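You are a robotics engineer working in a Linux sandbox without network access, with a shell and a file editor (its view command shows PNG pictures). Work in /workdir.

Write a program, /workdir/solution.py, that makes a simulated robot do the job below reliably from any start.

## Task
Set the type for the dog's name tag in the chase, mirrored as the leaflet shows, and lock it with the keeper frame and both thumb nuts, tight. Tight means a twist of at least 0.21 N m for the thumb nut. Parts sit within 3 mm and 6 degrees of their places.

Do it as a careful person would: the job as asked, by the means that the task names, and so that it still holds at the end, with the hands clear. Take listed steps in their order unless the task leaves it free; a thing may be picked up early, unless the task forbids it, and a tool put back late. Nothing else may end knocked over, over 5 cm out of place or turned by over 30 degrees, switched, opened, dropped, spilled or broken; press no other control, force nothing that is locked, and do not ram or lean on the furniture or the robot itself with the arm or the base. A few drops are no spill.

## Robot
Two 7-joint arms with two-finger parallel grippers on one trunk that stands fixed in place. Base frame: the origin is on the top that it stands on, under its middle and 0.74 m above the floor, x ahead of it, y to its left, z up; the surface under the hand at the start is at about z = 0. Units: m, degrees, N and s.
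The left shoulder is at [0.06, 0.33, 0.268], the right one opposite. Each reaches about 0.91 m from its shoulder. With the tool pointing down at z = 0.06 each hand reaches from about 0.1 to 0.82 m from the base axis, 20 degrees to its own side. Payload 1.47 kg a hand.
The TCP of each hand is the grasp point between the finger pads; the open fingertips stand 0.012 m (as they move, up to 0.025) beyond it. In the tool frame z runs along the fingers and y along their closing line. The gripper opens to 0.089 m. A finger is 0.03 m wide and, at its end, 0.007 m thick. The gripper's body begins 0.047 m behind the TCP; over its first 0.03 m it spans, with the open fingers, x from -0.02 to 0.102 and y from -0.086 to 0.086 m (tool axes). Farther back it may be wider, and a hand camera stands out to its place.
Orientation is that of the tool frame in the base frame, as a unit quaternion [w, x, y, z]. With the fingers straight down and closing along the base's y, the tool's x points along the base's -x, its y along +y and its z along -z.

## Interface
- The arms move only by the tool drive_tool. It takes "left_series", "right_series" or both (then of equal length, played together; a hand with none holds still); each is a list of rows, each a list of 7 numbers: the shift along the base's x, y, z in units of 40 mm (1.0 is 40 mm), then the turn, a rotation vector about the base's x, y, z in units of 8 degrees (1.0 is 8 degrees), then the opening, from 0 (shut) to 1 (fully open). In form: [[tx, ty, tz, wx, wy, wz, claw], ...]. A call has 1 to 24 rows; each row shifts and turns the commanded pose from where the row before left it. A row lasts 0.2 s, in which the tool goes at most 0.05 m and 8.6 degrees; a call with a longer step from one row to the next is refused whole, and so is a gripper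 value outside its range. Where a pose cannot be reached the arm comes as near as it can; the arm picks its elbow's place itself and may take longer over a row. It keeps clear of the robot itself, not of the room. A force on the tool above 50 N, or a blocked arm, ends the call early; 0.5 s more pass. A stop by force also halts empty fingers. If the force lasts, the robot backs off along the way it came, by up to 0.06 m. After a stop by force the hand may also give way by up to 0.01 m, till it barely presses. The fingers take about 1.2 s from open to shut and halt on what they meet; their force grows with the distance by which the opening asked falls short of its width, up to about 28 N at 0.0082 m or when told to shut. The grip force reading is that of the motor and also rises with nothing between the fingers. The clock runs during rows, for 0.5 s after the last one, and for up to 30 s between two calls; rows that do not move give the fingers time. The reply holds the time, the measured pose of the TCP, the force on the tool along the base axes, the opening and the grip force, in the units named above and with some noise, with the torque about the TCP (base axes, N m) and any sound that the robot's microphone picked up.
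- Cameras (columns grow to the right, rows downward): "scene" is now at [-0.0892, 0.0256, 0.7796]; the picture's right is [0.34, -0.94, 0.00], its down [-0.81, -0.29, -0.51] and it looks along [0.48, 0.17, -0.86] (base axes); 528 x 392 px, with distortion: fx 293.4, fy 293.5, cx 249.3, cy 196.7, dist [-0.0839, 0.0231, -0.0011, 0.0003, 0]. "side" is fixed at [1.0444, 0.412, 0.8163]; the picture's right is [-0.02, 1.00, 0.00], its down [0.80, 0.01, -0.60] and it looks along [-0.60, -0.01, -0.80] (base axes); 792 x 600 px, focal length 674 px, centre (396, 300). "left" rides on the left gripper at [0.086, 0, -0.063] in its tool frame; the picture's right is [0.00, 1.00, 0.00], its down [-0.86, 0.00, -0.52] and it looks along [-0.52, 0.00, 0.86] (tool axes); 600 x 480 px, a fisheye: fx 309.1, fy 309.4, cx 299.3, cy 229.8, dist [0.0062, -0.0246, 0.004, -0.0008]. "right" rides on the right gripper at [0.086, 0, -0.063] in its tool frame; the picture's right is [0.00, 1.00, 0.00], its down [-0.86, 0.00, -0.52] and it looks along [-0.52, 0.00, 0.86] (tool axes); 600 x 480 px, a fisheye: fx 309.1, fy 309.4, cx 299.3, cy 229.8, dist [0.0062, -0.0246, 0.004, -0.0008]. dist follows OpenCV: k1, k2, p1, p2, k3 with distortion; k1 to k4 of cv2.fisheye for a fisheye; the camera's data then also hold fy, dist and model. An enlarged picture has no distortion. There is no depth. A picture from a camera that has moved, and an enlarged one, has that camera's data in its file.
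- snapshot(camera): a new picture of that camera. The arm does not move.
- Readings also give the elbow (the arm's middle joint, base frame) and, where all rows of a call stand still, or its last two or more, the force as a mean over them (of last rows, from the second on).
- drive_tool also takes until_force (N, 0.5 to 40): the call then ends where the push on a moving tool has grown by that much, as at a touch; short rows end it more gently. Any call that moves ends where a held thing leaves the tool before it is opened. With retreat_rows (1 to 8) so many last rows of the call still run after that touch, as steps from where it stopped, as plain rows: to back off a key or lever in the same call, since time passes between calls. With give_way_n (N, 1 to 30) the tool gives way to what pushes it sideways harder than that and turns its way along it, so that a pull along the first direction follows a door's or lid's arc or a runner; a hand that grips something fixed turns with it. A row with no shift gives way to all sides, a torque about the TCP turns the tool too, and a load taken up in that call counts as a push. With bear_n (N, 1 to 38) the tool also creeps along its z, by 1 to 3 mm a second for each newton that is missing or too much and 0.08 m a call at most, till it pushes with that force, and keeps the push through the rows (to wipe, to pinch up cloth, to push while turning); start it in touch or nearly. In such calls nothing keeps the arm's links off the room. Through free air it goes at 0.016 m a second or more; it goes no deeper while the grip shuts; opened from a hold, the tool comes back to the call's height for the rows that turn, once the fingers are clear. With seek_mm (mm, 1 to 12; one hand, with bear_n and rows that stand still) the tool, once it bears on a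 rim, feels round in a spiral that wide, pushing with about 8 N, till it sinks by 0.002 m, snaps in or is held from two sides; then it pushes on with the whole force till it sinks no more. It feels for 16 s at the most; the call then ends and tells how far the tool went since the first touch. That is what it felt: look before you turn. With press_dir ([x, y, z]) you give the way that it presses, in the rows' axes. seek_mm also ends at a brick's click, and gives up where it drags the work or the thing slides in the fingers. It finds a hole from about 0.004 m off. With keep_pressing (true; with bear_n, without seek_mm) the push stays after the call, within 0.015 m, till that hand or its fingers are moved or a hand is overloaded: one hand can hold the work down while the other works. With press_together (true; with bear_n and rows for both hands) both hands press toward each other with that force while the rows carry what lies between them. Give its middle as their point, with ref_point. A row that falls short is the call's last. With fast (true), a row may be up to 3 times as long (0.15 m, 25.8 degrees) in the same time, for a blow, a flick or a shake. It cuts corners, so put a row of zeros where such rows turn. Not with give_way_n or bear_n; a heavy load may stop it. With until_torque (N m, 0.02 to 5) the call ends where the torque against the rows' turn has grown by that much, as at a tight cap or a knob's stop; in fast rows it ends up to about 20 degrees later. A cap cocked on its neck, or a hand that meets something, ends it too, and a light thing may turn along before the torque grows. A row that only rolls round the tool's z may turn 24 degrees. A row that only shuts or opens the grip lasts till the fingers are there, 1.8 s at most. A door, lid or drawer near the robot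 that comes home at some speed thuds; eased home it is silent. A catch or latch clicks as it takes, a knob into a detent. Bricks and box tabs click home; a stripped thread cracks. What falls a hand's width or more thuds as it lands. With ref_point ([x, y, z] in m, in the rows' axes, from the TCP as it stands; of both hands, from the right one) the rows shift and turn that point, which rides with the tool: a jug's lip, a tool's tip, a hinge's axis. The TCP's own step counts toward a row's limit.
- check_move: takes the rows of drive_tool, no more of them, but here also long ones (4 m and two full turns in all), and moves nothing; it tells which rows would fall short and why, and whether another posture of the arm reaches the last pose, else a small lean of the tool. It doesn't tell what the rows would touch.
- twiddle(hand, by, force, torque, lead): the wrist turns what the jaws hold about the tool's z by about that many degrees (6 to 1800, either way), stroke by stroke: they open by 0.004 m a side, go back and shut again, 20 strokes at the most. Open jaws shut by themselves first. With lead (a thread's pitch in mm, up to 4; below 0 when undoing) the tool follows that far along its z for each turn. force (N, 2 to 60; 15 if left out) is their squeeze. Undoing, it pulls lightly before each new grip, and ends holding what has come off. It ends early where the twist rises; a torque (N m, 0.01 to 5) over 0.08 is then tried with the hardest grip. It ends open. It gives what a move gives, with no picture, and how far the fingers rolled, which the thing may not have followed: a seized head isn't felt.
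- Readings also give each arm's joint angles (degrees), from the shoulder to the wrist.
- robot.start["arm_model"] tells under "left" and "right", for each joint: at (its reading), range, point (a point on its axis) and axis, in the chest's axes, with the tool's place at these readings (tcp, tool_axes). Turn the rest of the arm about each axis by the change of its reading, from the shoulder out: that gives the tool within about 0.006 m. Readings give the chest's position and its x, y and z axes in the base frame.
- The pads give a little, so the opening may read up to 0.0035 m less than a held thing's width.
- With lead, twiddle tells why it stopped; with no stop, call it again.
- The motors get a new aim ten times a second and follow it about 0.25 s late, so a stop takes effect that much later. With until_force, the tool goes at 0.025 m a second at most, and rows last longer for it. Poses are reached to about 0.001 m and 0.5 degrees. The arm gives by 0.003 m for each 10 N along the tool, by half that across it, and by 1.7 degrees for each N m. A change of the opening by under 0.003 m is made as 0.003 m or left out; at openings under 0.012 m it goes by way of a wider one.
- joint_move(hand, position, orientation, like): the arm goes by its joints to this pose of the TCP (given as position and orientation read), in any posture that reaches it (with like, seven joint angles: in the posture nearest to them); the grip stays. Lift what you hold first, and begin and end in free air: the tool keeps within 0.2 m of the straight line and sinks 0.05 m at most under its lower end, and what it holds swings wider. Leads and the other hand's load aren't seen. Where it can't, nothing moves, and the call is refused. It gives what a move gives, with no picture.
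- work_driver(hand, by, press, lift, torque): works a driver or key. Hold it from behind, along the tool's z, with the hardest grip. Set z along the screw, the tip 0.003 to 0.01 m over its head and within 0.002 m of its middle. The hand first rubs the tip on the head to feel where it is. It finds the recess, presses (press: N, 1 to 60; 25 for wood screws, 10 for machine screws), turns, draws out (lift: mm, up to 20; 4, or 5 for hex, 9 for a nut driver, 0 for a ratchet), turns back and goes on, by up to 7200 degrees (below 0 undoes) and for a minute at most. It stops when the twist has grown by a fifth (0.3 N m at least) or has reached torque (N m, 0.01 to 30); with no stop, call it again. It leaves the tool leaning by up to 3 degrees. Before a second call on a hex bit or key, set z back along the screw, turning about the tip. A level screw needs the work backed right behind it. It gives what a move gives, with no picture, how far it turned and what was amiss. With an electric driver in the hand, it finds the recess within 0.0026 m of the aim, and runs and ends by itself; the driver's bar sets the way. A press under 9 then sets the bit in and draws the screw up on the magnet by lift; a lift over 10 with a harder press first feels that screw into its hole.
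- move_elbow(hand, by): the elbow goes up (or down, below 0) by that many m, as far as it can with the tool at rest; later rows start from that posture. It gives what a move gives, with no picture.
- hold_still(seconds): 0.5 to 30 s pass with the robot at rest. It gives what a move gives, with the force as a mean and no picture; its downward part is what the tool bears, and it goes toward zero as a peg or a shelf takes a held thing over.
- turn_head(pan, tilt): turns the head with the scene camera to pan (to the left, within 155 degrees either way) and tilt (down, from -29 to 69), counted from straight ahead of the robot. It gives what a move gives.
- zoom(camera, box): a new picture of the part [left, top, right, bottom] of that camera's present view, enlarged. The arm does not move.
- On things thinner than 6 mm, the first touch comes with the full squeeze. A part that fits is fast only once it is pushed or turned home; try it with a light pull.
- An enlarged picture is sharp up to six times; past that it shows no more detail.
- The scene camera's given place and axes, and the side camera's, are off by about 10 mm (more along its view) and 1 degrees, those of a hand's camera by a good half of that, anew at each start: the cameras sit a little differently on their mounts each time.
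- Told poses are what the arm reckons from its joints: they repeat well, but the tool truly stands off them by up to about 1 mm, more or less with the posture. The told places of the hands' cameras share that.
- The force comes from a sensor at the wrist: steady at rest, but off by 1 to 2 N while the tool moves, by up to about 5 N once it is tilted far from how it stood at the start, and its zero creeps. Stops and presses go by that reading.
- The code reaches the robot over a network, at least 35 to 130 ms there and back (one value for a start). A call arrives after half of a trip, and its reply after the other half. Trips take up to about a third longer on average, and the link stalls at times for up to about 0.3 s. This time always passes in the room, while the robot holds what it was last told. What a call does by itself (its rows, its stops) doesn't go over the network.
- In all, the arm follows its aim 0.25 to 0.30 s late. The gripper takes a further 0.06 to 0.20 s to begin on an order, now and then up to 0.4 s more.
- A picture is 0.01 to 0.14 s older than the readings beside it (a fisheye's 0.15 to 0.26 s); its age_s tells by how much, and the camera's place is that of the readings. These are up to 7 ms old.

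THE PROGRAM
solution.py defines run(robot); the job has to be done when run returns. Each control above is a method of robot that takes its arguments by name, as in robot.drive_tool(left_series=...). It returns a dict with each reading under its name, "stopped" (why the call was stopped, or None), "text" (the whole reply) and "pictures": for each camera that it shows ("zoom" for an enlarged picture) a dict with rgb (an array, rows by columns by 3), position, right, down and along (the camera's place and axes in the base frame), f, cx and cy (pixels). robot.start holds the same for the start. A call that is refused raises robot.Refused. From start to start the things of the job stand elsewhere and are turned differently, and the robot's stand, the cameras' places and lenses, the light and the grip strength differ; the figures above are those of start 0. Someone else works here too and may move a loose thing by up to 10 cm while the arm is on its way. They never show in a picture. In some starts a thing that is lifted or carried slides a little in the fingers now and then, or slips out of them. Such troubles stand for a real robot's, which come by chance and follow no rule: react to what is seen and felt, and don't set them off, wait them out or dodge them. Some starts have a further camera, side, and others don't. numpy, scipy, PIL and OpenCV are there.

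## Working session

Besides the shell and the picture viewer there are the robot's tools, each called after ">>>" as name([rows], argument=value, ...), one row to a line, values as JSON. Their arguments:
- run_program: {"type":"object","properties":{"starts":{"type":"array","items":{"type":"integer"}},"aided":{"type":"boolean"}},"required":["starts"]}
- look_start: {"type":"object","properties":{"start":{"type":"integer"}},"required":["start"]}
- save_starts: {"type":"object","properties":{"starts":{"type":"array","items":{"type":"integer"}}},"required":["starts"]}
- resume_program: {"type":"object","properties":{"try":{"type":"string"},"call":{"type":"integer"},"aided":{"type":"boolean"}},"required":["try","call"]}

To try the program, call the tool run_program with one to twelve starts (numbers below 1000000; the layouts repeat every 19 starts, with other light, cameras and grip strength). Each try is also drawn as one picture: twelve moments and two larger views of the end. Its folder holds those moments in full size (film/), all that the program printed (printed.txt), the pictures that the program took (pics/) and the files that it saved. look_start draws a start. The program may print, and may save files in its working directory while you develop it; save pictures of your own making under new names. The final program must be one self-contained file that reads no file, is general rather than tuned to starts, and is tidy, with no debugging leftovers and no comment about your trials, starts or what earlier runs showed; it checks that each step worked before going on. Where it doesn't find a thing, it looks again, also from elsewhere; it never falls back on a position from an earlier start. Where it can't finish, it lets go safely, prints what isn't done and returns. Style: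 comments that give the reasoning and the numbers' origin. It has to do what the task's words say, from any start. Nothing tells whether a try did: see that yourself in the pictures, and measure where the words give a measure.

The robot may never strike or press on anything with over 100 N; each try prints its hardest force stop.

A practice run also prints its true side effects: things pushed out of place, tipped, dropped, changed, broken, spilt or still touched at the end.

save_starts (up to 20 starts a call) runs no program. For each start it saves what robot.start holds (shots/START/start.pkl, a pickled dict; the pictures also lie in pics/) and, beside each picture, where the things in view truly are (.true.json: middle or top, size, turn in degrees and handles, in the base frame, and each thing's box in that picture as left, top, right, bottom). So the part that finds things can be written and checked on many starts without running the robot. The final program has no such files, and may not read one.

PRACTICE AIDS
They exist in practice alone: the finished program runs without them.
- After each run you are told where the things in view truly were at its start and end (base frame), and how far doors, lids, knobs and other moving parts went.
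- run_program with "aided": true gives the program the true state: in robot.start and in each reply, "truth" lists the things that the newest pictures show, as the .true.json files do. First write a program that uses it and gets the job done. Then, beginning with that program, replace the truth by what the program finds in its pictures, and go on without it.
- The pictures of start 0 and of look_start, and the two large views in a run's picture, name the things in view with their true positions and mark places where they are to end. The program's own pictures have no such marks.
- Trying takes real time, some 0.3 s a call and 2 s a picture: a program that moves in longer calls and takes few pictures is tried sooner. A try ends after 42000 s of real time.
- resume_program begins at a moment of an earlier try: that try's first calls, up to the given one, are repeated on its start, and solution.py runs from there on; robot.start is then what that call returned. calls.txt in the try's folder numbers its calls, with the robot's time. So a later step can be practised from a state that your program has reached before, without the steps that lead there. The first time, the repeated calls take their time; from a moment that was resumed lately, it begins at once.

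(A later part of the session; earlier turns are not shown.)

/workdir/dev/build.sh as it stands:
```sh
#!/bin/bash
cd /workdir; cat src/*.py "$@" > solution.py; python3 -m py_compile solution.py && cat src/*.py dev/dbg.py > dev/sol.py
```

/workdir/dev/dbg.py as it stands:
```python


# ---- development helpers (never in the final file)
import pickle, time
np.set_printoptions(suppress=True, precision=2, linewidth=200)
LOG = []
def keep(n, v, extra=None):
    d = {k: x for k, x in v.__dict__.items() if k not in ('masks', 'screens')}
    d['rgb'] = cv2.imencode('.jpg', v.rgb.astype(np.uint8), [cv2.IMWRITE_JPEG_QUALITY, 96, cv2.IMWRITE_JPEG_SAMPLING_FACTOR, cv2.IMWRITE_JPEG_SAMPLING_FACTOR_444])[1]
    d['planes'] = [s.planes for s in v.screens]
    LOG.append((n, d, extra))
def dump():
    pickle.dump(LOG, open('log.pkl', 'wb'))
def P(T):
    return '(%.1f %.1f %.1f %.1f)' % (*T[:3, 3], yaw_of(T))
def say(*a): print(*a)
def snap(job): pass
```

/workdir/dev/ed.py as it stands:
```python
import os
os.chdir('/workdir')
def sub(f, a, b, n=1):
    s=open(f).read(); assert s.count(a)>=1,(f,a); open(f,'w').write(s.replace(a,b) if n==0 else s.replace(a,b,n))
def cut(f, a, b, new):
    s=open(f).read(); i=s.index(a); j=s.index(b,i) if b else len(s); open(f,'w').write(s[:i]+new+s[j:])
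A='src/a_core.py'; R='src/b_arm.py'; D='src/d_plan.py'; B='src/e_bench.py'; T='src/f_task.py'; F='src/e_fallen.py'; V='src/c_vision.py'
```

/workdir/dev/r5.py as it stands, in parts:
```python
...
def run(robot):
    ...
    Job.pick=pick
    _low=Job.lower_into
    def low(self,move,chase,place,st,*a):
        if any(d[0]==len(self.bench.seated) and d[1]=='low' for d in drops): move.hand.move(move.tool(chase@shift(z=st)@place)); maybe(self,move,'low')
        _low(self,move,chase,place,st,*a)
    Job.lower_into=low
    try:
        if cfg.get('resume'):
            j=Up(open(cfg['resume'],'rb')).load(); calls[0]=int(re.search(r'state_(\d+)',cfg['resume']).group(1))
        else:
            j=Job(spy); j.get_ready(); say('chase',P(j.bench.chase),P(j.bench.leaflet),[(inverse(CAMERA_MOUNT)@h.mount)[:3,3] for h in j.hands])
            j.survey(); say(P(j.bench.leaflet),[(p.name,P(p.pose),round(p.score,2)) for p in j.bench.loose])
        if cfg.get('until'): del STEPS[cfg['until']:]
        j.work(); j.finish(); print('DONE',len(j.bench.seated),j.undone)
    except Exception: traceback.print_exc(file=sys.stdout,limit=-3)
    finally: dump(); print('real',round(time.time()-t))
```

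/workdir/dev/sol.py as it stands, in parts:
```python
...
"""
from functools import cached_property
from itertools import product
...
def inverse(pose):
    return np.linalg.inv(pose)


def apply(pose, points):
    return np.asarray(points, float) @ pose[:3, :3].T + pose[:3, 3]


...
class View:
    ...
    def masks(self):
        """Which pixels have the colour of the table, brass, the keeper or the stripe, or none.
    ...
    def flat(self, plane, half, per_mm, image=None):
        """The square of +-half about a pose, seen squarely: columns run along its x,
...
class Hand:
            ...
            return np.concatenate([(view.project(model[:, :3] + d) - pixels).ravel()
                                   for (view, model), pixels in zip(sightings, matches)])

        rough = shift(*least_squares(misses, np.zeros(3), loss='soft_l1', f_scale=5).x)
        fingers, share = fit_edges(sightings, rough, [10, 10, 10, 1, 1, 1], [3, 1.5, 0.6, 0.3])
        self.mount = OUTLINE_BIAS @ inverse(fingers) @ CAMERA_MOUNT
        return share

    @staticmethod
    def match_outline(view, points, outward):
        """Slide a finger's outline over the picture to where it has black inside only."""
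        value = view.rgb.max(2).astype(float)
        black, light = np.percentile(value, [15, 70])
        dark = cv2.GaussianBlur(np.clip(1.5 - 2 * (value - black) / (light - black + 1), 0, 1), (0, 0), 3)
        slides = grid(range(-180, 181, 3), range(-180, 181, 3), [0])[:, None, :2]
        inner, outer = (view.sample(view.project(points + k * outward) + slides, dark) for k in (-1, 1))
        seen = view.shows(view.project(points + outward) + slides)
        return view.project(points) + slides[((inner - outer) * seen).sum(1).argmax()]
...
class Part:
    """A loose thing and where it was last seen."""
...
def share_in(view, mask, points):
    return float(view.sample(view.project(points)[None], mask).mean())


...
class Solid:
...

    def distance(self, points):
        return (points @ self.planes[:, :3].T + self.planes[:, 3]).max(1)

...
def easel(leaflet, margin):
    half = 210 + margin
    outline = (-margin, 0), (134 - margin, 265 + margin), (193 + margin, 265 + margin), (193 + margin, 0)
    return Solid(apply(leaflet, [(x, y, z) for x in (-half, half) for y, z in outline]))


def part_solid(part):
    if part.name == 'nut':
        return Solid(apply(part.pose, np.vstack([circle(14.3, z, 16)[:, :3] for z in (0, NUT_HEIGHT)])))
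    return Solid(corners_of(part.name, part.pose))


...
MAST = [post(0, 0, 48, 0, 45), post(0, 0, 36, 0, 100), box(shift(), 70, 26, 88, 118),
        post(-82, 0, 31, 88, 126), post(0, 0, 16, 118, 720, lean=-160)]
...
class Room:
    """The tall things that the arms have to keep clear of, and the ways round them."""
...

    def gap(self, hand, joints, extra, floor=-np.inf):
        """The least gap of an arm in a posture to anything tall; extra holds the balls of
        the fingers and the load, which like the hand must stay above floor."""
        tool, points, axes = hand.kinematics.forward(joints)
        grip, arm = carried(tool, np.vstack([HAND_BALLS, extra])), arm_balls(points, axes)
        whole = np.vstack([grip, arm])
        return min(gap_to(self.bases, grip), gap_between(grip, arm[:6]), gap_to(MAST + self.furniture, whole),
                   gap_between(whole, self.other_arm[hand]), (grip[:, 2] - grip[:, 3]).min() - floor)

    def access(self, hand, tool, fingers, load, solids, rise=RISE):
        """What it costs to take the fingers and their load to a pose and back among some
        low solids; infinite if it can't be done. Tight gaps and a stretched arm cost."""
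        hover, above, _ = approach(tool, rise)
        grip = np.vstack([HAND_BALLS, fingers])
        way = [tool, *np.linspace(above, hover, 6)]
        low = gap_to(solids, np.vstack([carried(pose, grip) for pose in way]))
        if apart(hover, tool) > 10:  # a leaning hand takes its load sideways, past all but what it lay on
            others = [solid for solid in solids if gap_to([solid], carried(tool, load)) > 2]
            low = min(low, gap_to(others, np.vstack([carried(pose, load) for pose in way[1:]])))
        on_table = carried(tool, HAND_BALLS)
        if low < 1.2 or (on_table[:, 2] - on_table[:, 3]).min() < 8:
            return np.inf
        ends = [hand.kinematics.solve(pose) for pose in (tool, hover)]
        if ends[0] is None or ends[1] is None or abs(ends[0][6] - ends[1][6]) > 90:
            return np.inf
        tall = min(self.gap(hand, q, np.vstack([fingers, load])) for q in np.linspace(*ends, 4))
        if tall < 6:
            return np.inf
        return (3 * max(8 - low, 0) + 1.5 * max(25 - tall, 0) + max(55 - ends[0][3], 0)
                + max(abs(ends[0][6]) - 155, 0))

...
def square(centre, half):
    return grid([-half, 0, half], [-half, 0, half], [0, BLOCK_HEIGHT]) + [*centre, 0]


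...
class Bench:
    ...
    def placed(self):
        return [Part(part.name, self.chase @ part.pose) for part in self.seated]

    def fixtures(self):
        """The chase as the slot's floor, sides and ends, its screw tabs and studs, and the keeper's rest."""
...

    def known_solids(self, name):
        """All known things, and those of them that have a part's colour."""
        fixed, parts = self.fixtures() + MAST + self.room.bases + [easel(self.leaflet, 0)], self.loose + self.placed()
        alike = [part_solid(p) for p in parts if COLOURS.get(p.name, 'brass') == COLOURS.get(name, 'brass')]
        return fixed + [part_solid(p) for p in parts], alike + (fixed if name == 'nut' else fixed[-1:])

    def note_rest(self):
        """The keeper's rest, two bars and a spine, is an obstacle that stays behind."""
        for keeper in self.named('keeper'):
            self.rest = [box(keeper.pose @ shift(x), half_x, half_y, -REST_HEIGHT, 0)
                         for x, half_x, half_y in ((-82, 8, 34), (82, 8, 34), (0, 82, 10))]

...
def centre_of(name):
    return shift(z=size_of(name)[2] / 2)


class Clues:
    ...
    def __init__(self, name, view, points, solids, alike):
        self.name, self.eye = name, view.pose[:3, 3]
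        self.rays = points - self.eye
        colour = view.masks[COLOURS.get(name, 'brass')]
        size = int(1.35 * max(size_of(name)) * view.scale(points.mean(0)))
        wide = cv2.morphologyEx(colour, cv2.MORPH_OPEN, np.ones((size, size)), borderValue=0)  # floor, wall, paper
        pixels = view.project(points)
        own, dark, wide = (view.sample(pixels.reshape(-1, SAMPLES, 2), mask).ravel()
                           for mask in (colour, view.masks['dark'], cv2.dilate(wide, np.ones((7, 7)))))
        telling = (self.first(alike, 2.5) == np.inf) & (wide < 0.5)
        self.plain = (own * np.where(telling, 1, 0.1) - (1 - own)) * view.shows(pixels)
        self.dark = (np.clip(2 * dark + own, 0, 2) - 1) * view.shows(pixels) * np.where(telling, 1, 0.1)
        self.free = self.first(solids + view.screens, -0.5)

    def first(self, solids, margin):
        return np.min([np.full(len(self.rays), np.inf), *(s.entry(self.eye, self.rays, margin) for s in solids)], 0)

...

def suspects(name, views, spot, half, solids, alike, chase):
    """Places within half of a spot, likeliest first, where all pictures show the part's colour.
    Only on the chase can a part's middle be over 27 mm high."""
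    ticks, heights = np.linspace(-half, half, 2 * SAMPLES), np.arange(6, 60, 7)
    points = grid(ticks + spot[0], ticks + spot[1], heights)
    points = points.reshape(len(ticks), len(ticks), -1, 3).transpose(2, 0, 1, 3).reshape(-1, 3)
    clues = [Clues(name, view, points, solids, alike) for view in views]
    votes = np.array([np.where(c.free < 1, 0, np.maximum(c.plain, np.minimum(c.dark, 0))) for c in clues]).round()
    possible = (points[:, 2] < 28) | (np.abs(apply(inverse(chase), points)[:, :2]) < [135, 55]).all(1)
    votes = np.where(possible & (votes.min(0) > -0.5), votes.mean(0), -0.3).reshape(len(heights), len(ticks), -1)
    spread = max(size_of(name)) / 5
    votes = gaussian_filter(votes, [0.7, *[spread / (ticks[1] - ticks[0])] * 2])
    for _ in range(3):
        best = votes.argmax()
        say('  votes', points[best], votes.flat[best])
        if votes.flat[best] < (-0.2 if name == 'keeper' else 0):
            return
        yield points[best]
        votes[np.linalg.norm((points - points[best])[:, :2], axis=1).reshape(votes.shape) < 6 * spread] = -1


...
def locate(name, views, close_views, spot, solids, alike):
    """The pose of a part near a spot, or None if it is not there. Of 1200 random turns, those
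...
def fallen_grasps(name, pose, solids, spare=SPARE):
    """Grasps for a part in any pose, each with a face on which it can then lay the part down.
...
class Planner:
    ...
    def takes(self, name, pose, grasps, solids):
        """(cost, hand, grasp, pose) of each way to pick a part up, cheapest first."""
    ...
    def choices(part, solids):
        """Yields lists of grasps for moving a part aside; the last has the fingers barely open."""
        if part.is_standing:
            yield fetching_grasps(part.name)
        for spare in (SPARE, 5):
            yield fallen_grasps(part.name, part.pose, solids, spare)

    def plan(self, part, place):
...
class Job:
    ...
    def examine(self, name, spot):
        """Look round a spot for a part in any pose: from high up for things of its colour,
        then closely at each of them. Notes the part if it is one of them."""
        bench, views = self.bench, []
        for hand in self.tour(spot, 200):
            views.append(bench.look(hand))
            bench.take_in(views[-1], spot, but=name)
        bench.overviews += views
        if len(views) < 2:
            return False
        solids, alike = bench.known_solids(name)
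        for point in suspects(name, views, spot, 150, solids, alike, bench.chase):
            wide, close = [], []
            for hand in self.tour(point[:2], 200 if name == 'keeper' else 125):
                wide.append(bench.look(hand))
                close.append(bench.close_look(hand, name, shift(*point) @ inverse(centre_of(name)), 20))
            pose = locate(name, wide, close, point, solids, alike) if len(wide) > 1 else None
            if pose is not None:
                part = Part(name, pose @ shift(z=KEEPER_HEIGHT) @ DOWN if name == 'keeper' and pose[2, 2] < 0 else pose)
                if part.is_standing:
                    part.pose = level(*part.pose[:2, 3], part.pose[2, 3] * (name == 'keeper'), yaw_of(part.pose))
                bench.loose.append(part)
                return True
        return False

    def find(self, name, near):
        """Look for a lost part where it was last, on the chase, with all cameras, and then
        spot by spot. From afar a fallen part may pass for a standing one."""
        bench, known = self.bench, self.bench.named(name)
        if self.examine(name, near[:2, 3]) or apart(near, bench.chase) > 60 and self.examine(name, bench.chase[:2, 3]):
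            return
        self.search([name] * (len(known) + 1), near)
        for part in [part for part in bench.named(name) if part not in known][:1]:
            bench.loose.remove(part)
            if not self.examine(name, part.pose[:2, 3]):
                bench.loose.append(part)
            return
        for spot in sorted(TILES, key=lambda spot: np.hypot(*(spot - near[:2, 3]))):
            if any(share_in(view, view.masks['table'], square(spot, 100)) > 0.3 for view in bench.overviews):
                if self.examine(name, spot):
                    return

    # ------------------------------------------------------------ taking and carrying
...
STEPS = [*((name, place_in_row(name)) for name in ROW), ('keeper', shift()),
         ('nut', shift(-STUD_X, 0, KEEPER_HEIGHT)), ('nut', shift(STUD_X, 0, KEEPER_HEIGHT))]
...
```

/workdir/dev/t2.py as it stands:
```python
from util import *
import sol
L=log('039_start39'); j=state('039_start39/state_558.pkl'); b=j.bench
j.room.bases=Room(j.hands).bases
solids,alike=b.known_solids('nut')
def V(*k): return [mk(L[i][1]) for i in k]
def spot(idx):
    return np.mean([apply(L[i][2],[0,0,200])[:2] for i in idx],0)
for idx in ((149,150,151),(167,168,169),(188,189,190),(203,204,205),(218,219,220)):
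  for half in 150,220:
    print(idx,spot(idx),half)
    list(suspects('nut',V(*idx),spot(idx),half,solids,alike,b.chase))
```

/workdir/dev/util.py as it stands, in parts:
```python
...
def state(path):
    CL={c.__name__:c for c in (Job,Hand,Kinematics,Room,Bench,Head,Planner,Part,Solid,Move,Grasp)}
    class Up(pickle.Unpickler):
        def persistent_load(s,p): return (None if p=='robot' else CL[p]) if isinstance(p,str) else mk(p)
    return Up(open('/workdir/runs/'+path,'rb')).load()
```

```bash
cd /workdir/dev; cat > e1.py <<'E'
from ed import *
sub(F,"""        telling = (self.first(alike, 2.5) == np.inf) & (wide < 0.5)
""","""        self.free = self.first(solids + view.screens, -0.5)
        telling = (self.first(alike, 2.5) >= self.free) & (wide < 0.5)
""")
sub(F,""" * np.where(telling, 1, 0.1)
        self.free = self.first(solids + view.screens, -0.5)
""",""" * np.where(telling, 1, 0.1)
""")
sub(F,"""    possible = (points[:, 2] < 28) | (np.abs(apply(inverse(chase), points)[:, :2]) < [135, 55]).all(1)
""","""    possible = (points[:, 2] < 28) & on_table(chase, points)
    possible |= (np.abs(apply(inverse(chase), points)[:, :2]) < [135, 55]).all(1)
""")
sub(F,"if votes.flat[best] < (-0.2 if name == 'keeper' else 0):","if votes.flat[best] < (-0.2 if name == 'keeper' else 0.05):")
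sub(F,"def suspects(",'''def on_table(chase, points):
    """The table's edges are 335 mm before the chase, 525 behind it and 690 to its left."""
    x, y, _ = apply(inverse(chase), points).T
    return (x > -685) & (y > -330) & (y < 520)


def suspects(''')
sub(T,"suspects(name, views, spot, 150,","suspects(name, views, spot, 200,")
sub(T,"""            if any(share_in(view, view.masks['table'], square(spot, 100)) > 0.3 for view in bench.overviews):
                if self.examine(name, spot):
                    return
""","""            if on_table(bench.chase, square(spot, 60)).any() and self.examine(name, spot):
                return
""")
E
python3 e1.py; ./build.sh; sed -i 's/for half in 150,220/for half in 200,/' t2.py; cat >> t2.py <<'E'
import time
p=locate('nut',V(206,208,210),V(207,209,211),np.array([311,36,20.]),solids,alike)
part=Part('nut',p); b.loose.append(part); t=time.time()
try:
    m=j.planner.plan(part,STEPS[8][1]); print(m.hand.side,m.cost,m.grasp.width,(m.source@m.grasp.tool)[:3],m.goal[:3])
except Trouble as e: print(e)
print(time.time()-t)
E
python3 t2.py
```

```text
(149, 150, 151) [ 125.78 -191.65] 200
  votes [ -74.22 -315.86   27.  ] 0.24906196889772791
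  votes [ 212.1  -164.28   48.  ] 0.20286979094327057
  votes [ 287.89 -240.07   48.  ] 0.15701235182464915
(167, 168, 169) [ 248.16 -202.78] 200
  votes [ 288.16 -242.78   48.  ] 0.20499615795011775
  votes [ 258.68 -213.3    48.  ] 0.1625571857715996
  votes [ 317.63 -272.25    6.  ] 6.944500067821051e-09
(188, 189, 190) [ 180.   -239.63] 200
  votes [ 287.37 -241.74   48.  ] 0.3131218473735789
  votes [  34.74 -439.63   20.  ] 0.2999187405940715
  votes [ 257.9  -212.27   48.  ] 0.184166034006086
(203, 204, 205) [179.81  -0.31] 200
  votes [ 211.39 -162.41   48.  ] 0.4110180168166222
  votes [312.44  35.48  13.  ] 0.34634363313562794
  votes [ 249.29 -200.31   48.  ] 0.21937852202504052
(218, 219, 220) [ -59.57 -240.03] 200
  votes [-141.68 -275.82   13.  ] 0.06144789223134549
  votes [-116.42 -301.09   20.  ] 0.05645402109777323
  votes [ -82.73 -334.77   20.  ] 0.04310892237972837
  ways [0.48 0.29]
  suspect [311.  36.  20.] [309.77  38.89  14.78] [ 0.73 -0.68  0.04] 0.79 0.48
no hand can take the nut where it is
2.4938442707061768
```

```bash
cd /workdir/dev; cat > e1.py <<'E'
from ed import *
sub(F,"(points[:, 2] < 28) & on_table","(points[:, 2] < 21) & on_table")
sub(F,"Only on the chase can a part's middle be over 27 mm high.","Only on the chase can a part's middle be over 21 mm high.")
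sub(F,"return (x > -685) & (y > -330) & (y < 520)","return (x > -675) & (y > -320) & (y < 510)")
cut(B,"    def known_solids","    def note_rest",'''    def known_solids(self, name):
        """All known things, and those of them that may show a part's colour."""
        fixed, parts = self.fixtures() + MAST + self.room.bases + [easel(self.leaflet, 0)], self.loose + self.placed()
        alike = [part_solid(part) for part in parts if 'keeper' not in (name, part.name)]
        return fixed + [part_solid(part) for part in parts], alike + (fixed if name == 'nut' else fixed[-1:])

''')
sub(D,'''    def distance(self, points):''','''    def grown(self, margin):
        solid = copy(self)
        solid.planes = self.planes - [0, 0, 0, margin]
        return solid

    def distance(self, points):''')
sub(A,"from functools","from copy import copy\nfrom functools")
sub(D,'''    def gap(self, hand, joints, extra''','''    def tall(self):
        """The tall things, with the gap that fingers must leave to them."""
        return [solid.grown(5) for solid in MAST + self.bases + self.furniture]

    def gap(self, hand, joints, extra''')
sub(T,'''    @staticmethod
    def choices(part, solids):''','''    def choices(self, part, solids):''')
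sub(T,"yield fallen_grasps(part.name, part.pose, solids, spare)","yield fallen_grasps(part.name, part.pose, solids + self.room.tall(), spare)")
E
python3 e1.py; ./build.sh; python3 t2.py
```

```text
(149, 150, 151) [ 125.78 -191.65] 200
  votes [ -74.22 -324.28   13.  ] 0.13834621316227097
  votes [ 325.78 -286.39   20.  ] 0.004662830743101159
(167, 168, 169) [ 248.16 -202.78] 200
  votes [ 317.63 -272.25    6.  ] 6.944500067821051e-09
(188, 189, 190) [ 180.   -239.63] 200
  votes [  38.95 -439.63   20.  ] 0.1134747074454873
  votes [ 321.05 -271.21    6.  ] 2.8101720069849024e-09
(203, 204, 205) [179.81  -0.31] 200
  votes [312.44  35.48  13.  ] 0.3411544646128702
  votes [ 160.87 -111.89    6.  ] 0.008755994400061926
(218, 219, 220) [ -59.57 -240.03] 200
  votes [ -32.21 -330.56    6.  ] -1.7557387031972607e-05
  ways [0.48 0.29]
  suspect [311.  36.  20.] [309.77  38.89  14.78] [ 0.73 -0.68  0.04] 0.79 0.48
no hand can take the nut where it is
1.5713591575622559
```

```bash
cd /workdir/dev; cat > e1.py <<'E'
from ed import *
sub(D,"""        tall = min(self.gap(hand, q, np.vstack([fingers, load])) for q in np.linspace(*ends, 4))
""","""        tall = min(self.gap(hand, ends[1], load), *(self.gap(hand, q, fingers) for q in np.linspace(*ends, 4)))
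""")
sub(D,"solid.grown(5)","solid.grown(5.5)")
E
python3 e1.py; ./build.sh; cat > t3.py <<'E'
from util import *
import time
j=state('039_start39/state_558.pkl'); b=j.bench
j.room.bases=Room(j.hands).bases
z=np.array([.73,-.68,0]); z/=np.linalg.norm(z); p=np.eye(4); p[:3,:3]=np.c_[np.cross([0,0,1],z),[0,0,1],z]; p[:3,3]=[309.8,38.9,14]; p=p@inverse(centre_of('nut'))
part=Part('nut',p); b.loose.append(part); t=time.time()
solids=b.solids(but=part)
for sp in 11,5:
    G=fallen_grasps('nut',p,solids+j.room.tall(),sp); print(len(G),[(g.width,round(g.cost)) for g in G][:40])
    print([(round(c),h.side,g.width) for c,h,g,_ in j.planner.takes('nut',p,G,solids)])
try:
    m=j.planner.plan(part,STEPS[8][1]); print(m.hand.side,m.cost,m.grasp.width,(m.source@m.grasp.tool)[:3],m.goal[:3])
except Trouble as e: print(e)
print(time.time()-t)
E
python3 t3.py
```

```text
17 [(14.0, 134), (14.0, 136), (14.0, 131), (14.0, 131), (14.0, 124), (14.0, 122), (14.0, 118), (14.0, 119), (14.0, 119), (14.0, 111), (14.0, 122), (14.0, 122), (14.0, 124), (14.0, 131), (14.0, 142), (14.0, 122), (14.0, 124)]
[(157, 'left', 14.0), (157, 'left', 14.0), (159, 'left', 14.0), (160, 'left', 14.0), (165, 'left', 14.0), (166, 'left', 14.0), (166, 'left', 14.0), (169, 'right', 14.0), (169, 'left', 14.0), (169, 'left', 14.0), (171, 'left', 14.0), (173, 'right', 14.0), (176, 'left', 14.0), (176, 'left', 14.0), (191, 'right', 14.0)]
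17 [(14.0, 134), (14.0, 136), (14.0, 131), (14.0, 131), (14.0, 124), (14.0, 122), (14.0, 118), (14.0, 119), (14.0, 119), (14.0, 111), (14.0, 122), (14.0, 122), (14.0, 124), (14.0, 131), (14.0, 142), (14.0, 122), (14.0, 124)]
[(157, 'left', 14.0), (157, 'left', 14.0), (159, 'left', 14.0), (160, 'left', 14.0), (165, 'left', 14.0), (166, 'left', 14.0), (166, 'left', 14.0), (169, 'right', 14.0), (169, 'left', 14.0), (170, 'left', 14.0), (172, 'left', 14.0), (173, 'right', 14.0), (176, 'left', 14.0), (176, 'left', 14.0), (192, 'right', 14.0)]
left 156.99930159302872 14.0 [[  0.34   0.73   0.59 297.51]
 [  0.37  -0.68   0.63  25.71]
 [  0.87  -0.    -0.5   26.72]] [[  0.    -0.97  -0.26 250.05]
 [  0.    -0.26   0.97 -54.64]
 [ -1.    -0.     0.    14.  ]]
18.00409960746765
```

```bash
cd /workdir; grep -n REFUSED runs/039_start39/say.txt | head -2 | cut -c1-80; sed -i "s|j=Up(open(cfg\['resume'\],'rb')).load();|j=Up(open(cfg['resume'],'rb')).load(); j.room.bases=Room(j.hands).bases;|" dev/r5.py; echo '{"resume":"/workdir/runs/039_start39/state_558.pkl","drops":{"39":[[9,"mid",10,0,-90],[9,"hover",0]]}}' > dev/cfg.json; dev/build.sh dev/dbg.py dev/r5.py; sed -n '556,560p' runs/039_start39/calls.txt | cut -c1-150
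```

```text
170:[580 827s L155]   REFUSED joint_move it found no way there; nothing moved {'
171:[582 829s L155]   REFUSED joint_move it found no way there; nothing moved {'
556 789.8 s drive_tool
557 791.3 s drive_tool
558 793.2 s drive_tool
559 794.6 s joint_move
560 795.8 s drive_tool
```

>>> resume_program(try="039_start39", call=558)

```text
start 39: the program ran to its end; ended at 3161 s after 1414 calls; force stops 0; side effects: none; picture: runs/040_start39/film.png
truly, at the start (base frame, m): paw block middle [0.343, -0.068, 0.018], turned -165.0 degrees; letter m block middle [0.046, -0.074, 0.018], turned -105.0 degrees; letter a block middle [0.193, 0.033, 0.018], turned -21.0 degrees; letter p block middle [-0.071, 0.071, 0.018], turned 97.0 degrees; letter l block middle [0.102, -0.215, 0.018], turned -108.0 degrees; letter e block middle [-0.002, 0.091, 0.018], turned -114.0 degrees; bone block middle [0.158, -0.255, 0.018], turned 29.0 degrees; keeper frame middle [0.527, -0.349, 0.016], turned -37.0 degrees; thumb nut middle [0.317, -0.126, 0.007], turned -177.0 degrees; thumb nut middle [0.427, -0.187, 0.007], turned 126.0 degrees; leaflet middle [0.532, -0.02, 0.133], turned -43.0 degrees; frame rest middle [0.527, -0.349, 0.006], turned -37.0 degrees
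truly, at the end (base frame, m): paw block middle [0.288, -0.243, 0.03], turned -45.0 degrees; letter m block middle [0.273, -0.227, 0.03], turned -45.0 degrees; letter a block middle [0.259, -0.213, 0.03], turned -45.0 degrees; letter p block middle [0.246, -0.2, 0.03], turned -45.0 degrees; letter l block middle [0.235, -0.189, 0.03], turned -45.0 degrees; letter e block middle [0.224, -0.179, 0.03], turned -45.0 degrees; bone block middle [0.21, -0.165, 0.03], turned -45.0 degrees; keeper frame middle [0.248, -0.204, 0.026], turned -45.0 degrees; thumb nut middle [0.319, -0.274, 0.037], turned 65.0 degrees; thumb nut middle [0.179, -0.133, 0.037], turned -71.0 degrees
nut: dropped on purpose
nut: dropped on purpose
DONE 10 []
real 2998
```

```bash
cd /workdir; grep -v "ways\|chase (\|stroke\|stud" runs/040_start39/say.txt | cut -c1-190 | head -120
```

```text
[558 0s L0] ADV 8  
[558 0s L0]   recover 0.0 (184.0 -138.5 125.7 -2.3)
[568 812s L3]   votes [307.91  39.79  13.  ] 0.10066163557934972
[581 830s L9]   suspect [307.91  39.79  13.  ] [311.88  38.51  14.25] [ 0.77 -0.6   0.19] 0.73 0.33
[581 830s L9]   votes [ 328.97 -280.21   20.  ] 0.003265317340703209
[590 879s L12]   votes [ 318.2  -272.92    6.  ] 6.944500067821051e-09
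[894 1053s L15]   votes [  38.95 -440.     20.  ] 0.10873768052540508
[908 1072s L21]   suspect [  38.95 -440.     20.  ] [  56.51 -428.89   48.6 ] [-0.06  0.93 -0.37] 0.03 0.23
[908 1072s L21]   votes [ 325.26 -271.58    6.  ] 6.848517032564508e-09
[919 1121s L24]   votes [321.05  35.79   6.  ] 0.20632905597200663
[934 1141s L30]   suspect [321.05  35.79   6.  ] [314.69  35.87  17.1 ] [-0.77  0.19 -0.61] 0.37 0.25
[934 1141s L30]   votes [ 161.05 -111.58    6.  ] 0.007540307761554959
[945 1183s L33]   votes [ -32.63 -330.53    6.  ] -1.7557387031972607e-05
[955 1206s L36]   votes [ 565.26 -170.53    6.  ] 0.002583794383940102
[960 1218s L37]   TROUBLE there is no free way
[964 1229s L38]   votes [-171.58 -200.      6.  ] -1.7557387031972607e-05
[974 1250s L41]   votes [ 312.63 -280.      6.  ] -9.000572855364079e-09
[986 1278s L44]   votes [325.26  40.    13.  ] 0.15818377847698353
[1002 1300s L50]   suspect [325.26  40.    13.  ] [315.41  37.28  18.57] [-0.76 -0.01 -0.64] 0.51 0.26
[1002 1300s L50]   votes [354.74 402.11  20.  ] 0.008379203059692095
[1012 1349s L53]   votes [ 312.63 -280.      6.  ] -1.3599237176798597e-07
[1028 1381s L56]   votes [-32.63 326.32   6.  ] -1.7557387031972607e-05
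[1040 1408s L59]   votes [316.84  40.    20.  ] 0.30862780086619235
[1055 1430s L65]   suspect [316.84  40.    20.  ] [311.52  40.63  16.82] [-0.13  0.9   0.41] 0.37 0.24
[1055 1430s L65]   votes [350.53  40.     6.  ] 0.00014411470769200898
[1066 1475s L68]   votes [ 611.58 -212.63    6.  ] 0.0026803427286770246
[1075 1492s L71]   votes [ 754.74 -680.     13.  ] 0.898641871822083
[1087 1511s L77]   suspect [ 754.74 -680.     13.  ] [ 747.07 -700.5    12.09] [ 0.42 -0.86 -0.3 ] 0.36 0.27
[1087 1511s L77]   votes [ 830.53 -680.     13.  ] 0.3020260167003944
[1099 1556s L83]   suspect [ 830.53 -680.     13.  ] [ 846.64 -692.82   15.8 ] [ 0.7  -0.7   0.11] 0.49 0.34
[1099 1556s L83]   votes [ 860.   -549.47   20.  ] 0.061246584650443095
[1111 1603s L89]   suspect [ 860.   -549.47   20.  ] [ 886.83 -562.54   31.54] [ 0.96 -0.26 -0.14] 0.42 0.22
[1125 1656s L92]   votes [ 97.89 313.68   6.  ] -1.755335670293686e-05
[1136 1681s L95]   votes [ 565.26 -869.47    6.  ] 0.7740214407136037
[1148 1698s L101]   suspect [ 565.26 -869.47    6.  ] [ 584.18 -848.55   32.01] [0.41 0.79 0.45] 0.73 0.25
[1148 1698s L101]   votes [ 552.63 -920.      6.  ] 0.6553784340381323
[1160 1748s L107]   suspect [ 552.63 -920.      6.  ] [ 531.43 -919.76   18.3 ] [ 0.19 -0.9  -0.4 ] 0.49 0.26
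[1160 1748s L107]   votes [ 523.16 -903.16    6.  ] 0.5631073552705865
[1172 1792s L113]   suspect [ 523.16 -903.16    6.  ] [ 536.12 -896.4    16.83] [-0.39 -0.17 -0.9 ] 0.43 0.28
[1179 1834s L114]   TROUBLE there is no free way
[1182 1839s L115]   votes [-32.63 280.     6.  ] -1.7557387031972607e-05
[1182 1839s L115]   TROUBLE there is no free way
[1182 1839s L115]   TROUBLE there is no free way
[1182 1839s L115]   TROUBLE there is no free way
[1182 1839s L115]   TROUBLE there is no free way
[1182 1839s L115]   TROUBLE there is no free way
[1182 1839s L115]   TROUBLE there is no free way
[1182 1839s L115]   TROUBLE there is no free way
[1182 1839s L115]   TROUBLE there is no free way
[1182 1839s L115]   TROUBLE there is no free way
[1182 1839s L115] ADV 8  doubt
[1182 1839s L115] ADV 8  
[1190 1871s L117] nut left [ 0.    0.   27.76  0.   -0.   -1.   28.  ] 23 True (178.0 -133.1 30.0 175.2) [0. 0. 1.]
[1192 1876s L118]   at grasp (426.9 -187.3 0.0 0.0) (426.8 -187.3 0.0 0.0) 0.96
[1195 1879s L119]   gripped 27.5 (-0.1 0.1 -0.2 -0.3) 1.0
[1204 1892s L122]   tracked [ 0.    0.14 -0.1   0.   -0.    0.  ] 0.98
[1206 1895s L123]   tracked [ 0.    0.09 -0.32  0.   -0.    0.  ] 0.97
[1206 1895s L123]   in True (-0.2 -0.2 0.0 -0.0) [ 0.1 -0.6 -0.4]
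[1254 2011s L133]   tight True (-0.3 -0.2 8.7 82.3)
[1255 2013s L133] ADV 9  
[1265 2031s L136]   votes [ 318.2  -268.71    6.  ] 8.789101694703498e-10
[1565 2204s L139]   votes [  38.95 -440.     20.  ] 0.10574558732771791
[1579 2223s L145]   suspect [  38.95 -440.     20.  ] [  38.79 -402.99   29.9 ] [ 0.11 -0.98 -0.17] 0.03 0.27
[1579 2223s L145]   votes [ 321.05 -267.37    6.  ] 1.9883085850827058e-10
[1590 2273s L148]   votes [ 565.26 -170.53    6.  ] 0.005896606622932491
[1599 2292s L151]   votes [321.05  31.58   6.  ] 0.24247278459925592
[1614 2313s L157]   suspect [321.05  31.58   6.  ] [316.36  35.03  20.08] [-0.65 -0.05 -0.76] 0.55 0.26
[1614 2313s L157]   votes [ 161.05 -111.58    6.  ] 0.007401956901638367
[1624 2360s L160]   votes [ 312.63 -280.      6.  ] -9.000572855364079e-09
[1635 2380s L163]   votes [ -32.63 -330.53    6.  ] -1.7557387031972607e-05
[1645 2401s L166]   votes [ 312.63 -280.      6.  ] -1.3599237176798597e-07
[1649 2410s L167]   TROUBLE there is no free way
[1653 2421s L168]   votes [-175.79 -200.      6.  ] -1.7557387031972607e-05
[1664 2442s L171]   votes [ 611.58 -212.63    6.  ] 0.002506372161071503
[1676 2471s L174]   votes [325.26  40.    13.  ] 0.20050996890343728
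[1692 2493s L180]   suspect [325.26  40.    13.  ] [309.67  38.86  14.68] [ 0.73 -0.68  0.01] 0.76 0.54
[1692 2493s L180] ADV 9  
[1696 2528s L180] nut left [-6.68 21.43  7.   -0.26 -0.97 -0.   14.  ] 153 False (164.4 -279.7 14.0 75.2) [ 0.97 -0.26 -0.  ]
[1698 2534s L180]   gripped 14.0 14.0
[1703 2547s L180]   down False [-0.65 -0.56  5.79] [ 0.18 -1.63 -1.41]
[1705 2550s L180] ADV 9 lost 
[1708 2554s L180]   REFUSED joint_move it found no way there; nothing moved {'position': [0.164, -0.28, 0.2], 'orientation': [-0.0, 1.0, 0.0, 0.0], 'like': [25.693, -88.379, 0.0, 171.488, 0.
[1710 2556s L180]   REFUSED joint_move it found no way there; nothing moved {'position': [0.164, -0.28, 0.2], 'orientation': [-0.0, 1.0, 0.0, 0.0], 'like': [25.693, -88.379, 0.0, 171.488, 0.
[1712 2558s L180]   REFUSED joint_move it found no way there; nothing moved {'position': [0.164, -0.28, 0.2], 'orientation': [-0.0, 1.0, 0.0, 0.0], 'like': [25.693, -88.379, 0.0, 171.488, 0.
[1718 2564s L182]   votes [ 170.1  -290.78   20.  ] 0.2700072895496005
[1733 2585s L188]   suspect [ 170.1  -290.78   20.  ] [ 169.15 -289.51   14.21] [ 0.97 -0.26 -0.  ] 0.64 0.62
[1733 2585s L188] ADV 9  
[1737 2622s L188] nut left [ -0.   -20.71  24.34   0.     0.93  -0.37  28.  ] 68 False (404.0 -125.2 0.0 -104.8) [0. 0. 1.]
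[1739 2628s L188]   gripped 27.2 28.0
[1746 2643s L188]   down True [ 0.21 -0.04  0.88] [ 1.3 -2.3  0.7]
[1748 2646s L188] ADV 9  
[1755 2655s L190] nut left [ 0.    0.   27.76  0.   -0.   -1.   28.  ] 23 True (319.5 -273.7 30.0 175.2) [0. 0. 1.]
[1757 2660s L191]   at grasp (403.8 -124.6 0.0 -100.0) (404.0 -124.4 -0.2 -100.0) 0.99
[1760 2663s L192]   gripped 27.2 (-0.7 0.1 -0.1 -0.1) 0.98
[1764 2670s L192]   DROP [9, 'hover', 0]
[1767 2675s L192]   TROUBLE dropped on purpose
[1767 2675s L192] ADV 9  
[1767 2675s L192]   recover 0.0 (320.2 -273.5 119.7 175.2)
[1777 2697s L195]   votes [ 393.77 -300.97    6.  ] 0.76915042212411
[1790 2719s L201]   suspect [ 393.77 -300.97    6.  ] [ 392.2  -296.78    6.24] [0. 0. 1.] 0.9 0.77
[1790 2719s L201] ADV 9  doubt
[1790 2719s L201] ADV 9  
[1795 2753s L203] nut right [ 0.    0.   27.76  0.   -0.   -1.   28.  ] 16 True (319.5 -273.7 30.0 -104.8) [0. 0. 1.]
[1797 2758s L204]   at grasp (392.0 -297.0 0.0 -120.0) (392.3 -296.6 -0.8 -120.0) 0.97
[1800 2762s L205]   gripped 28.0 (-0.4 0.0 -0.5 -0.1) 0.99
[1804 2768s L205]   DROP [9, 'mid', 10, 0, -90]
[1805 2770s L205]   SOUND drive_tool thud
[1807 2773s L205]   TROUBLE dropped on purpose
[1807 2773s L205] ADV 9  
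[1807 2773s L205]   recover 0.0 (255.3 -334.2 123.1 -105.1)
[1817 2790s L208]   votes [ 245.95 -404.07    6.  ] 0.8328796237985556
[1829 2809s L214]   suspect [ 245.95 -404.07    6.  ] [ 247.33 -405.72    6.95] [-0.  0. -1.] 0.88 0.51
[1829 2809s L214] ADV 9  doubt
[1829 2809s L214] ADV 9  
[1835 2849s L214] nut left [  5.27  -9.14 -12.76  -0.43   0.75   0.5   28.  ] 163 False (333.0 -132.1 19.1 45.2) [-0.71  0.7   0.  ]
[1837 2855s L214]   gripped 27.5 28.0
[1844 2870s L214]   down True [ 0.48 -0.39  0.22] [ 0.  -1.4 -1.3]
[1846 2873s L214] ADV 9 lost 
[1856 2892s L217]   votes [ 331.37 -126.18   20.  ] 0.034025085246135255
[1865 2912s L220]   votes [ 330.83 -125.55   13.  ] 0.23409844223854703
```

```bash
cd /workdir; grep -v "ways\|chase (\|stroke\|stud" runs/040_start39/say.txt | cut -c1-190 | sed -n '121,150p'; for r in 037_start38 039_start39; do echo $r; grep "suspect" runs/$r/say.txt | head -12 | cut -c1-130; ls runs/$r | grep state | tr '\n' ' '; done; ls runs/040*/ | grep state | tr '\n' ' '
```

```text
[1878 2933s L226]   suspect [ 330.83 -125.55   13.  ] [ 330.11 -125.91   13.13] [-0.72  0.7   0.01] 0.69 0.5
[1878 2933s L226] ADV 9  
[1884 2975s L226] nut left [ 0.   20.71 24.34 -0.   -0.93 -0.37 28.  ] 58 False (404.0 -125.2 0.0 75.2) [0. 0. 1.]
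[1886 2981s L226]   gripped 28.0 28.0
[1893 3000s L226]   down True [ 0.3  -0.18  0.9 ] [ 1.3 -2.3  0.4]
[1895 3003s L226] ADV 9  
[1902 3013s L228] nut left [ 0.    0.   27.76  0.   -0.   -1.   28.  ] 23 True (319.5 -273.7 30.0 175.2) [0. 0. 1.]
[1904 3018s L229]   at grasp (403.7 -125.2 0.0 180.0) (403.7 -125.6 0.3 180.0) 1.0
[1907 3022s L230]   gripped 27.5 (0.2 0.1 -0.4 -0.3) 1.0
[1916 3034s L233]   tracked [ 0.   -0.57 -1.32  0.    0.    0.  ] 1.0
[1918 3035s L234]   tracked [-0.    0.02 -0.03 -0.    0.    0.  ] 1.0
[1920 3037s L235]   tracked [-0.    0.06 -0.2   0.   -0.   -0.  ] 1.0
[1920 3037s L235]   in True (-0.4 0.1 -0.8 -0.5) [ 0.5 -1.4 -0.9]
[1968 3153s L245]   tight True (0.1 -0.0 8.2 95.9)
037_start38
[234 282s L9]   suspect [400.51 288.53  34.  ] [401.43 286.48  39.51] [-0.  0.  1.] 0.6 0.64
[266 346s L18]   suspect [438.72 168.28   6.  ] [438.33 168.91  16.15] [0.01 0.   1.  ] 0.3 0.6
[287 386s L27]   suspect [440.14 167.97   6.  ] [438.33 168.97  16.3 ] [-0. -0.  1.] 0.32 0.59
[311 430s L36]   suspect [438.25 169.54   6.  ] [438.24 169.04  16.38] [0.01 0.   1.  ] 0.32 0.61
[402 558s L71]   suspect [432.02 151.59   6.  ] [432.79 150.94   5.24] [ 0.97  0.26 -0.01] 0.92 0.58
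[437 624s L82]   suspect [480.7  506.47   6.  ] [479.32 506.51   4.95] [-0.81  0.59 -0.  ] 0.91 0.53
[527 773s L109]   suspect [334.12 217.78  20.  ] [336.47 218.73  23.13] [-0.66 -0.75 -0.03] 0.98 0.63
[562 852s L118]   suspect [285.4  323.51   6.  ] [285.15 322.65   6.7 ] [ 0.96  0.26 -0.01] 0.93 0.59
[668 1007s L156]   suspect [636.95 336.89   6.  ] [637.6  336.84  17.39] [-0.  0.  1.] 0.59 0.67
[777 1158s L200]   suspect [512.59 254.62   6.  ] [437.5  209.7    1.72] [-0.01  0.02  1.  ] 0.81 0.91
[807 1201s L216]   suspect [375.98 185.92   6.  ] [437.85 209.15   2.04] [ 0.03 -0.03 -1.  ] 0.85 0.91
[828 1239s L225]   suspect [379.55 188.49   6.  ] [437.42 209.07   2.08] [-0.03  0.03  1.  ] 0.8 0.9
state_200.pkl state_209.pkl state_234.pkl state_242.pkl state_311.pkl state_337.pkl state_363.pkl state_378.pkl state_402.pkl state_406.pkl state_415.pkl state_437.pkl state_441.pkl state_455.pkl state_485.pkl state_505.pkl state_527.pkl state_540.pkl state_562.pkl state_567.pkl state_581.pkl state_608.pkl state_634.pkl state_646.pkl state_668.pkl state_675.pkl state_707.pkl state_737.pkl state_755.pkl state_777.pkl state_786.pkl state_807.pkl state_828.pkl state_849.pkl state_870.pkl state_891.pkl state_912.pkl 039_start39
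[360 460s L84]   suspect [191.07  30.14   6.  ] [194.05  31.87  17.29] [0. 0. 1.] 0.72 0.65
[540 760s L144]   suspect [ 215.57 -167.33   27.  ] [ 247.71 -203.52   25.85] [0. 0. 1.] 0.87 0.91
[583 829s L155]   suspect [  25.28 -280.74   55.  ] [  -0.19 -267.     64.52] [-0.84  0.35  0.42] 0.99 0.33
[598 864s L161]   suspect [303.18  19.26  48.  ] [312.14  40.25  19.32] [-0.66  0.66  0.36] 0.29 0.38
[610 897s L167]   suspect [  85.28 -280.74   55.  ] [  78.58 -268.06   84.21] [0.61 0.79 0.01] 0.89 0.2
[634 957s L176]   suspect [ 105.04 -280.81   55.  ] [  96.91 -294.05   70.5 ] [-0.79 -0.59 -0.13] 0.44 0.21
[646 987s L182]   suspect [ 117.67 -312.39   48.  ] [ 119.78 -312.55   33.81] [0.8  0.18 0.57] 0.46 0.35
[658 1022s L188]   suspect [ 111.36 -347.13   27.  ] [ 119.36 -345.39   34.1 ] [ 0.85 -0.23  0.48] 0.53 0.27
[975 1227s L195]   suspect [  96.32 -282.63   55.  ] [  87.97 -256.1    77.85] [0.43 0.73 0.54] 0.37 0.22
[988 1253s L199]   suspect [ 112.11 -314.21   34.  ] [ 119.43 -302.02   43.88] [-0.59 -0.35 -0.73] 0.4 0.24
[1000 1276s L203]   suspect [  61.58 -276.32   27.  ] [  74.88 -249.42   56.18] [0.07 0.8  0.6 ] 0.53 0.24
[1023 1328s L212]   suspect [311.05  36.32  20.  ] [312.67  41.05  20.02] [-0.75  0.63 -0.17] 0.2 0.33
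state_110.pkl state_131.pkl state_1482.pkl state_156.pkl state_1562.pkl state_175.pkl state_200.pkl state_218.pkl state_2302.pkl state_244.pkl state_263.pkl state_278.pkl state_307.pkl state_330.pkl state_360.pkl state_368.pkl state_395.pkl state_421.pkl state_450.pkl state_477.pkl state_498.pkl state_518.pkl state_540.pkl state_558.pkl state_1182.pkl state_1255.pkl state_1692.pkl state_1705.pkl state_1733.pkl state_1748.pkl state_1767.pkl state_1790.pkl state_1807.pkl state_1829.pkl state_1846.pkl state_1878.pkl state_1895.pkl state_558.pkl 
```

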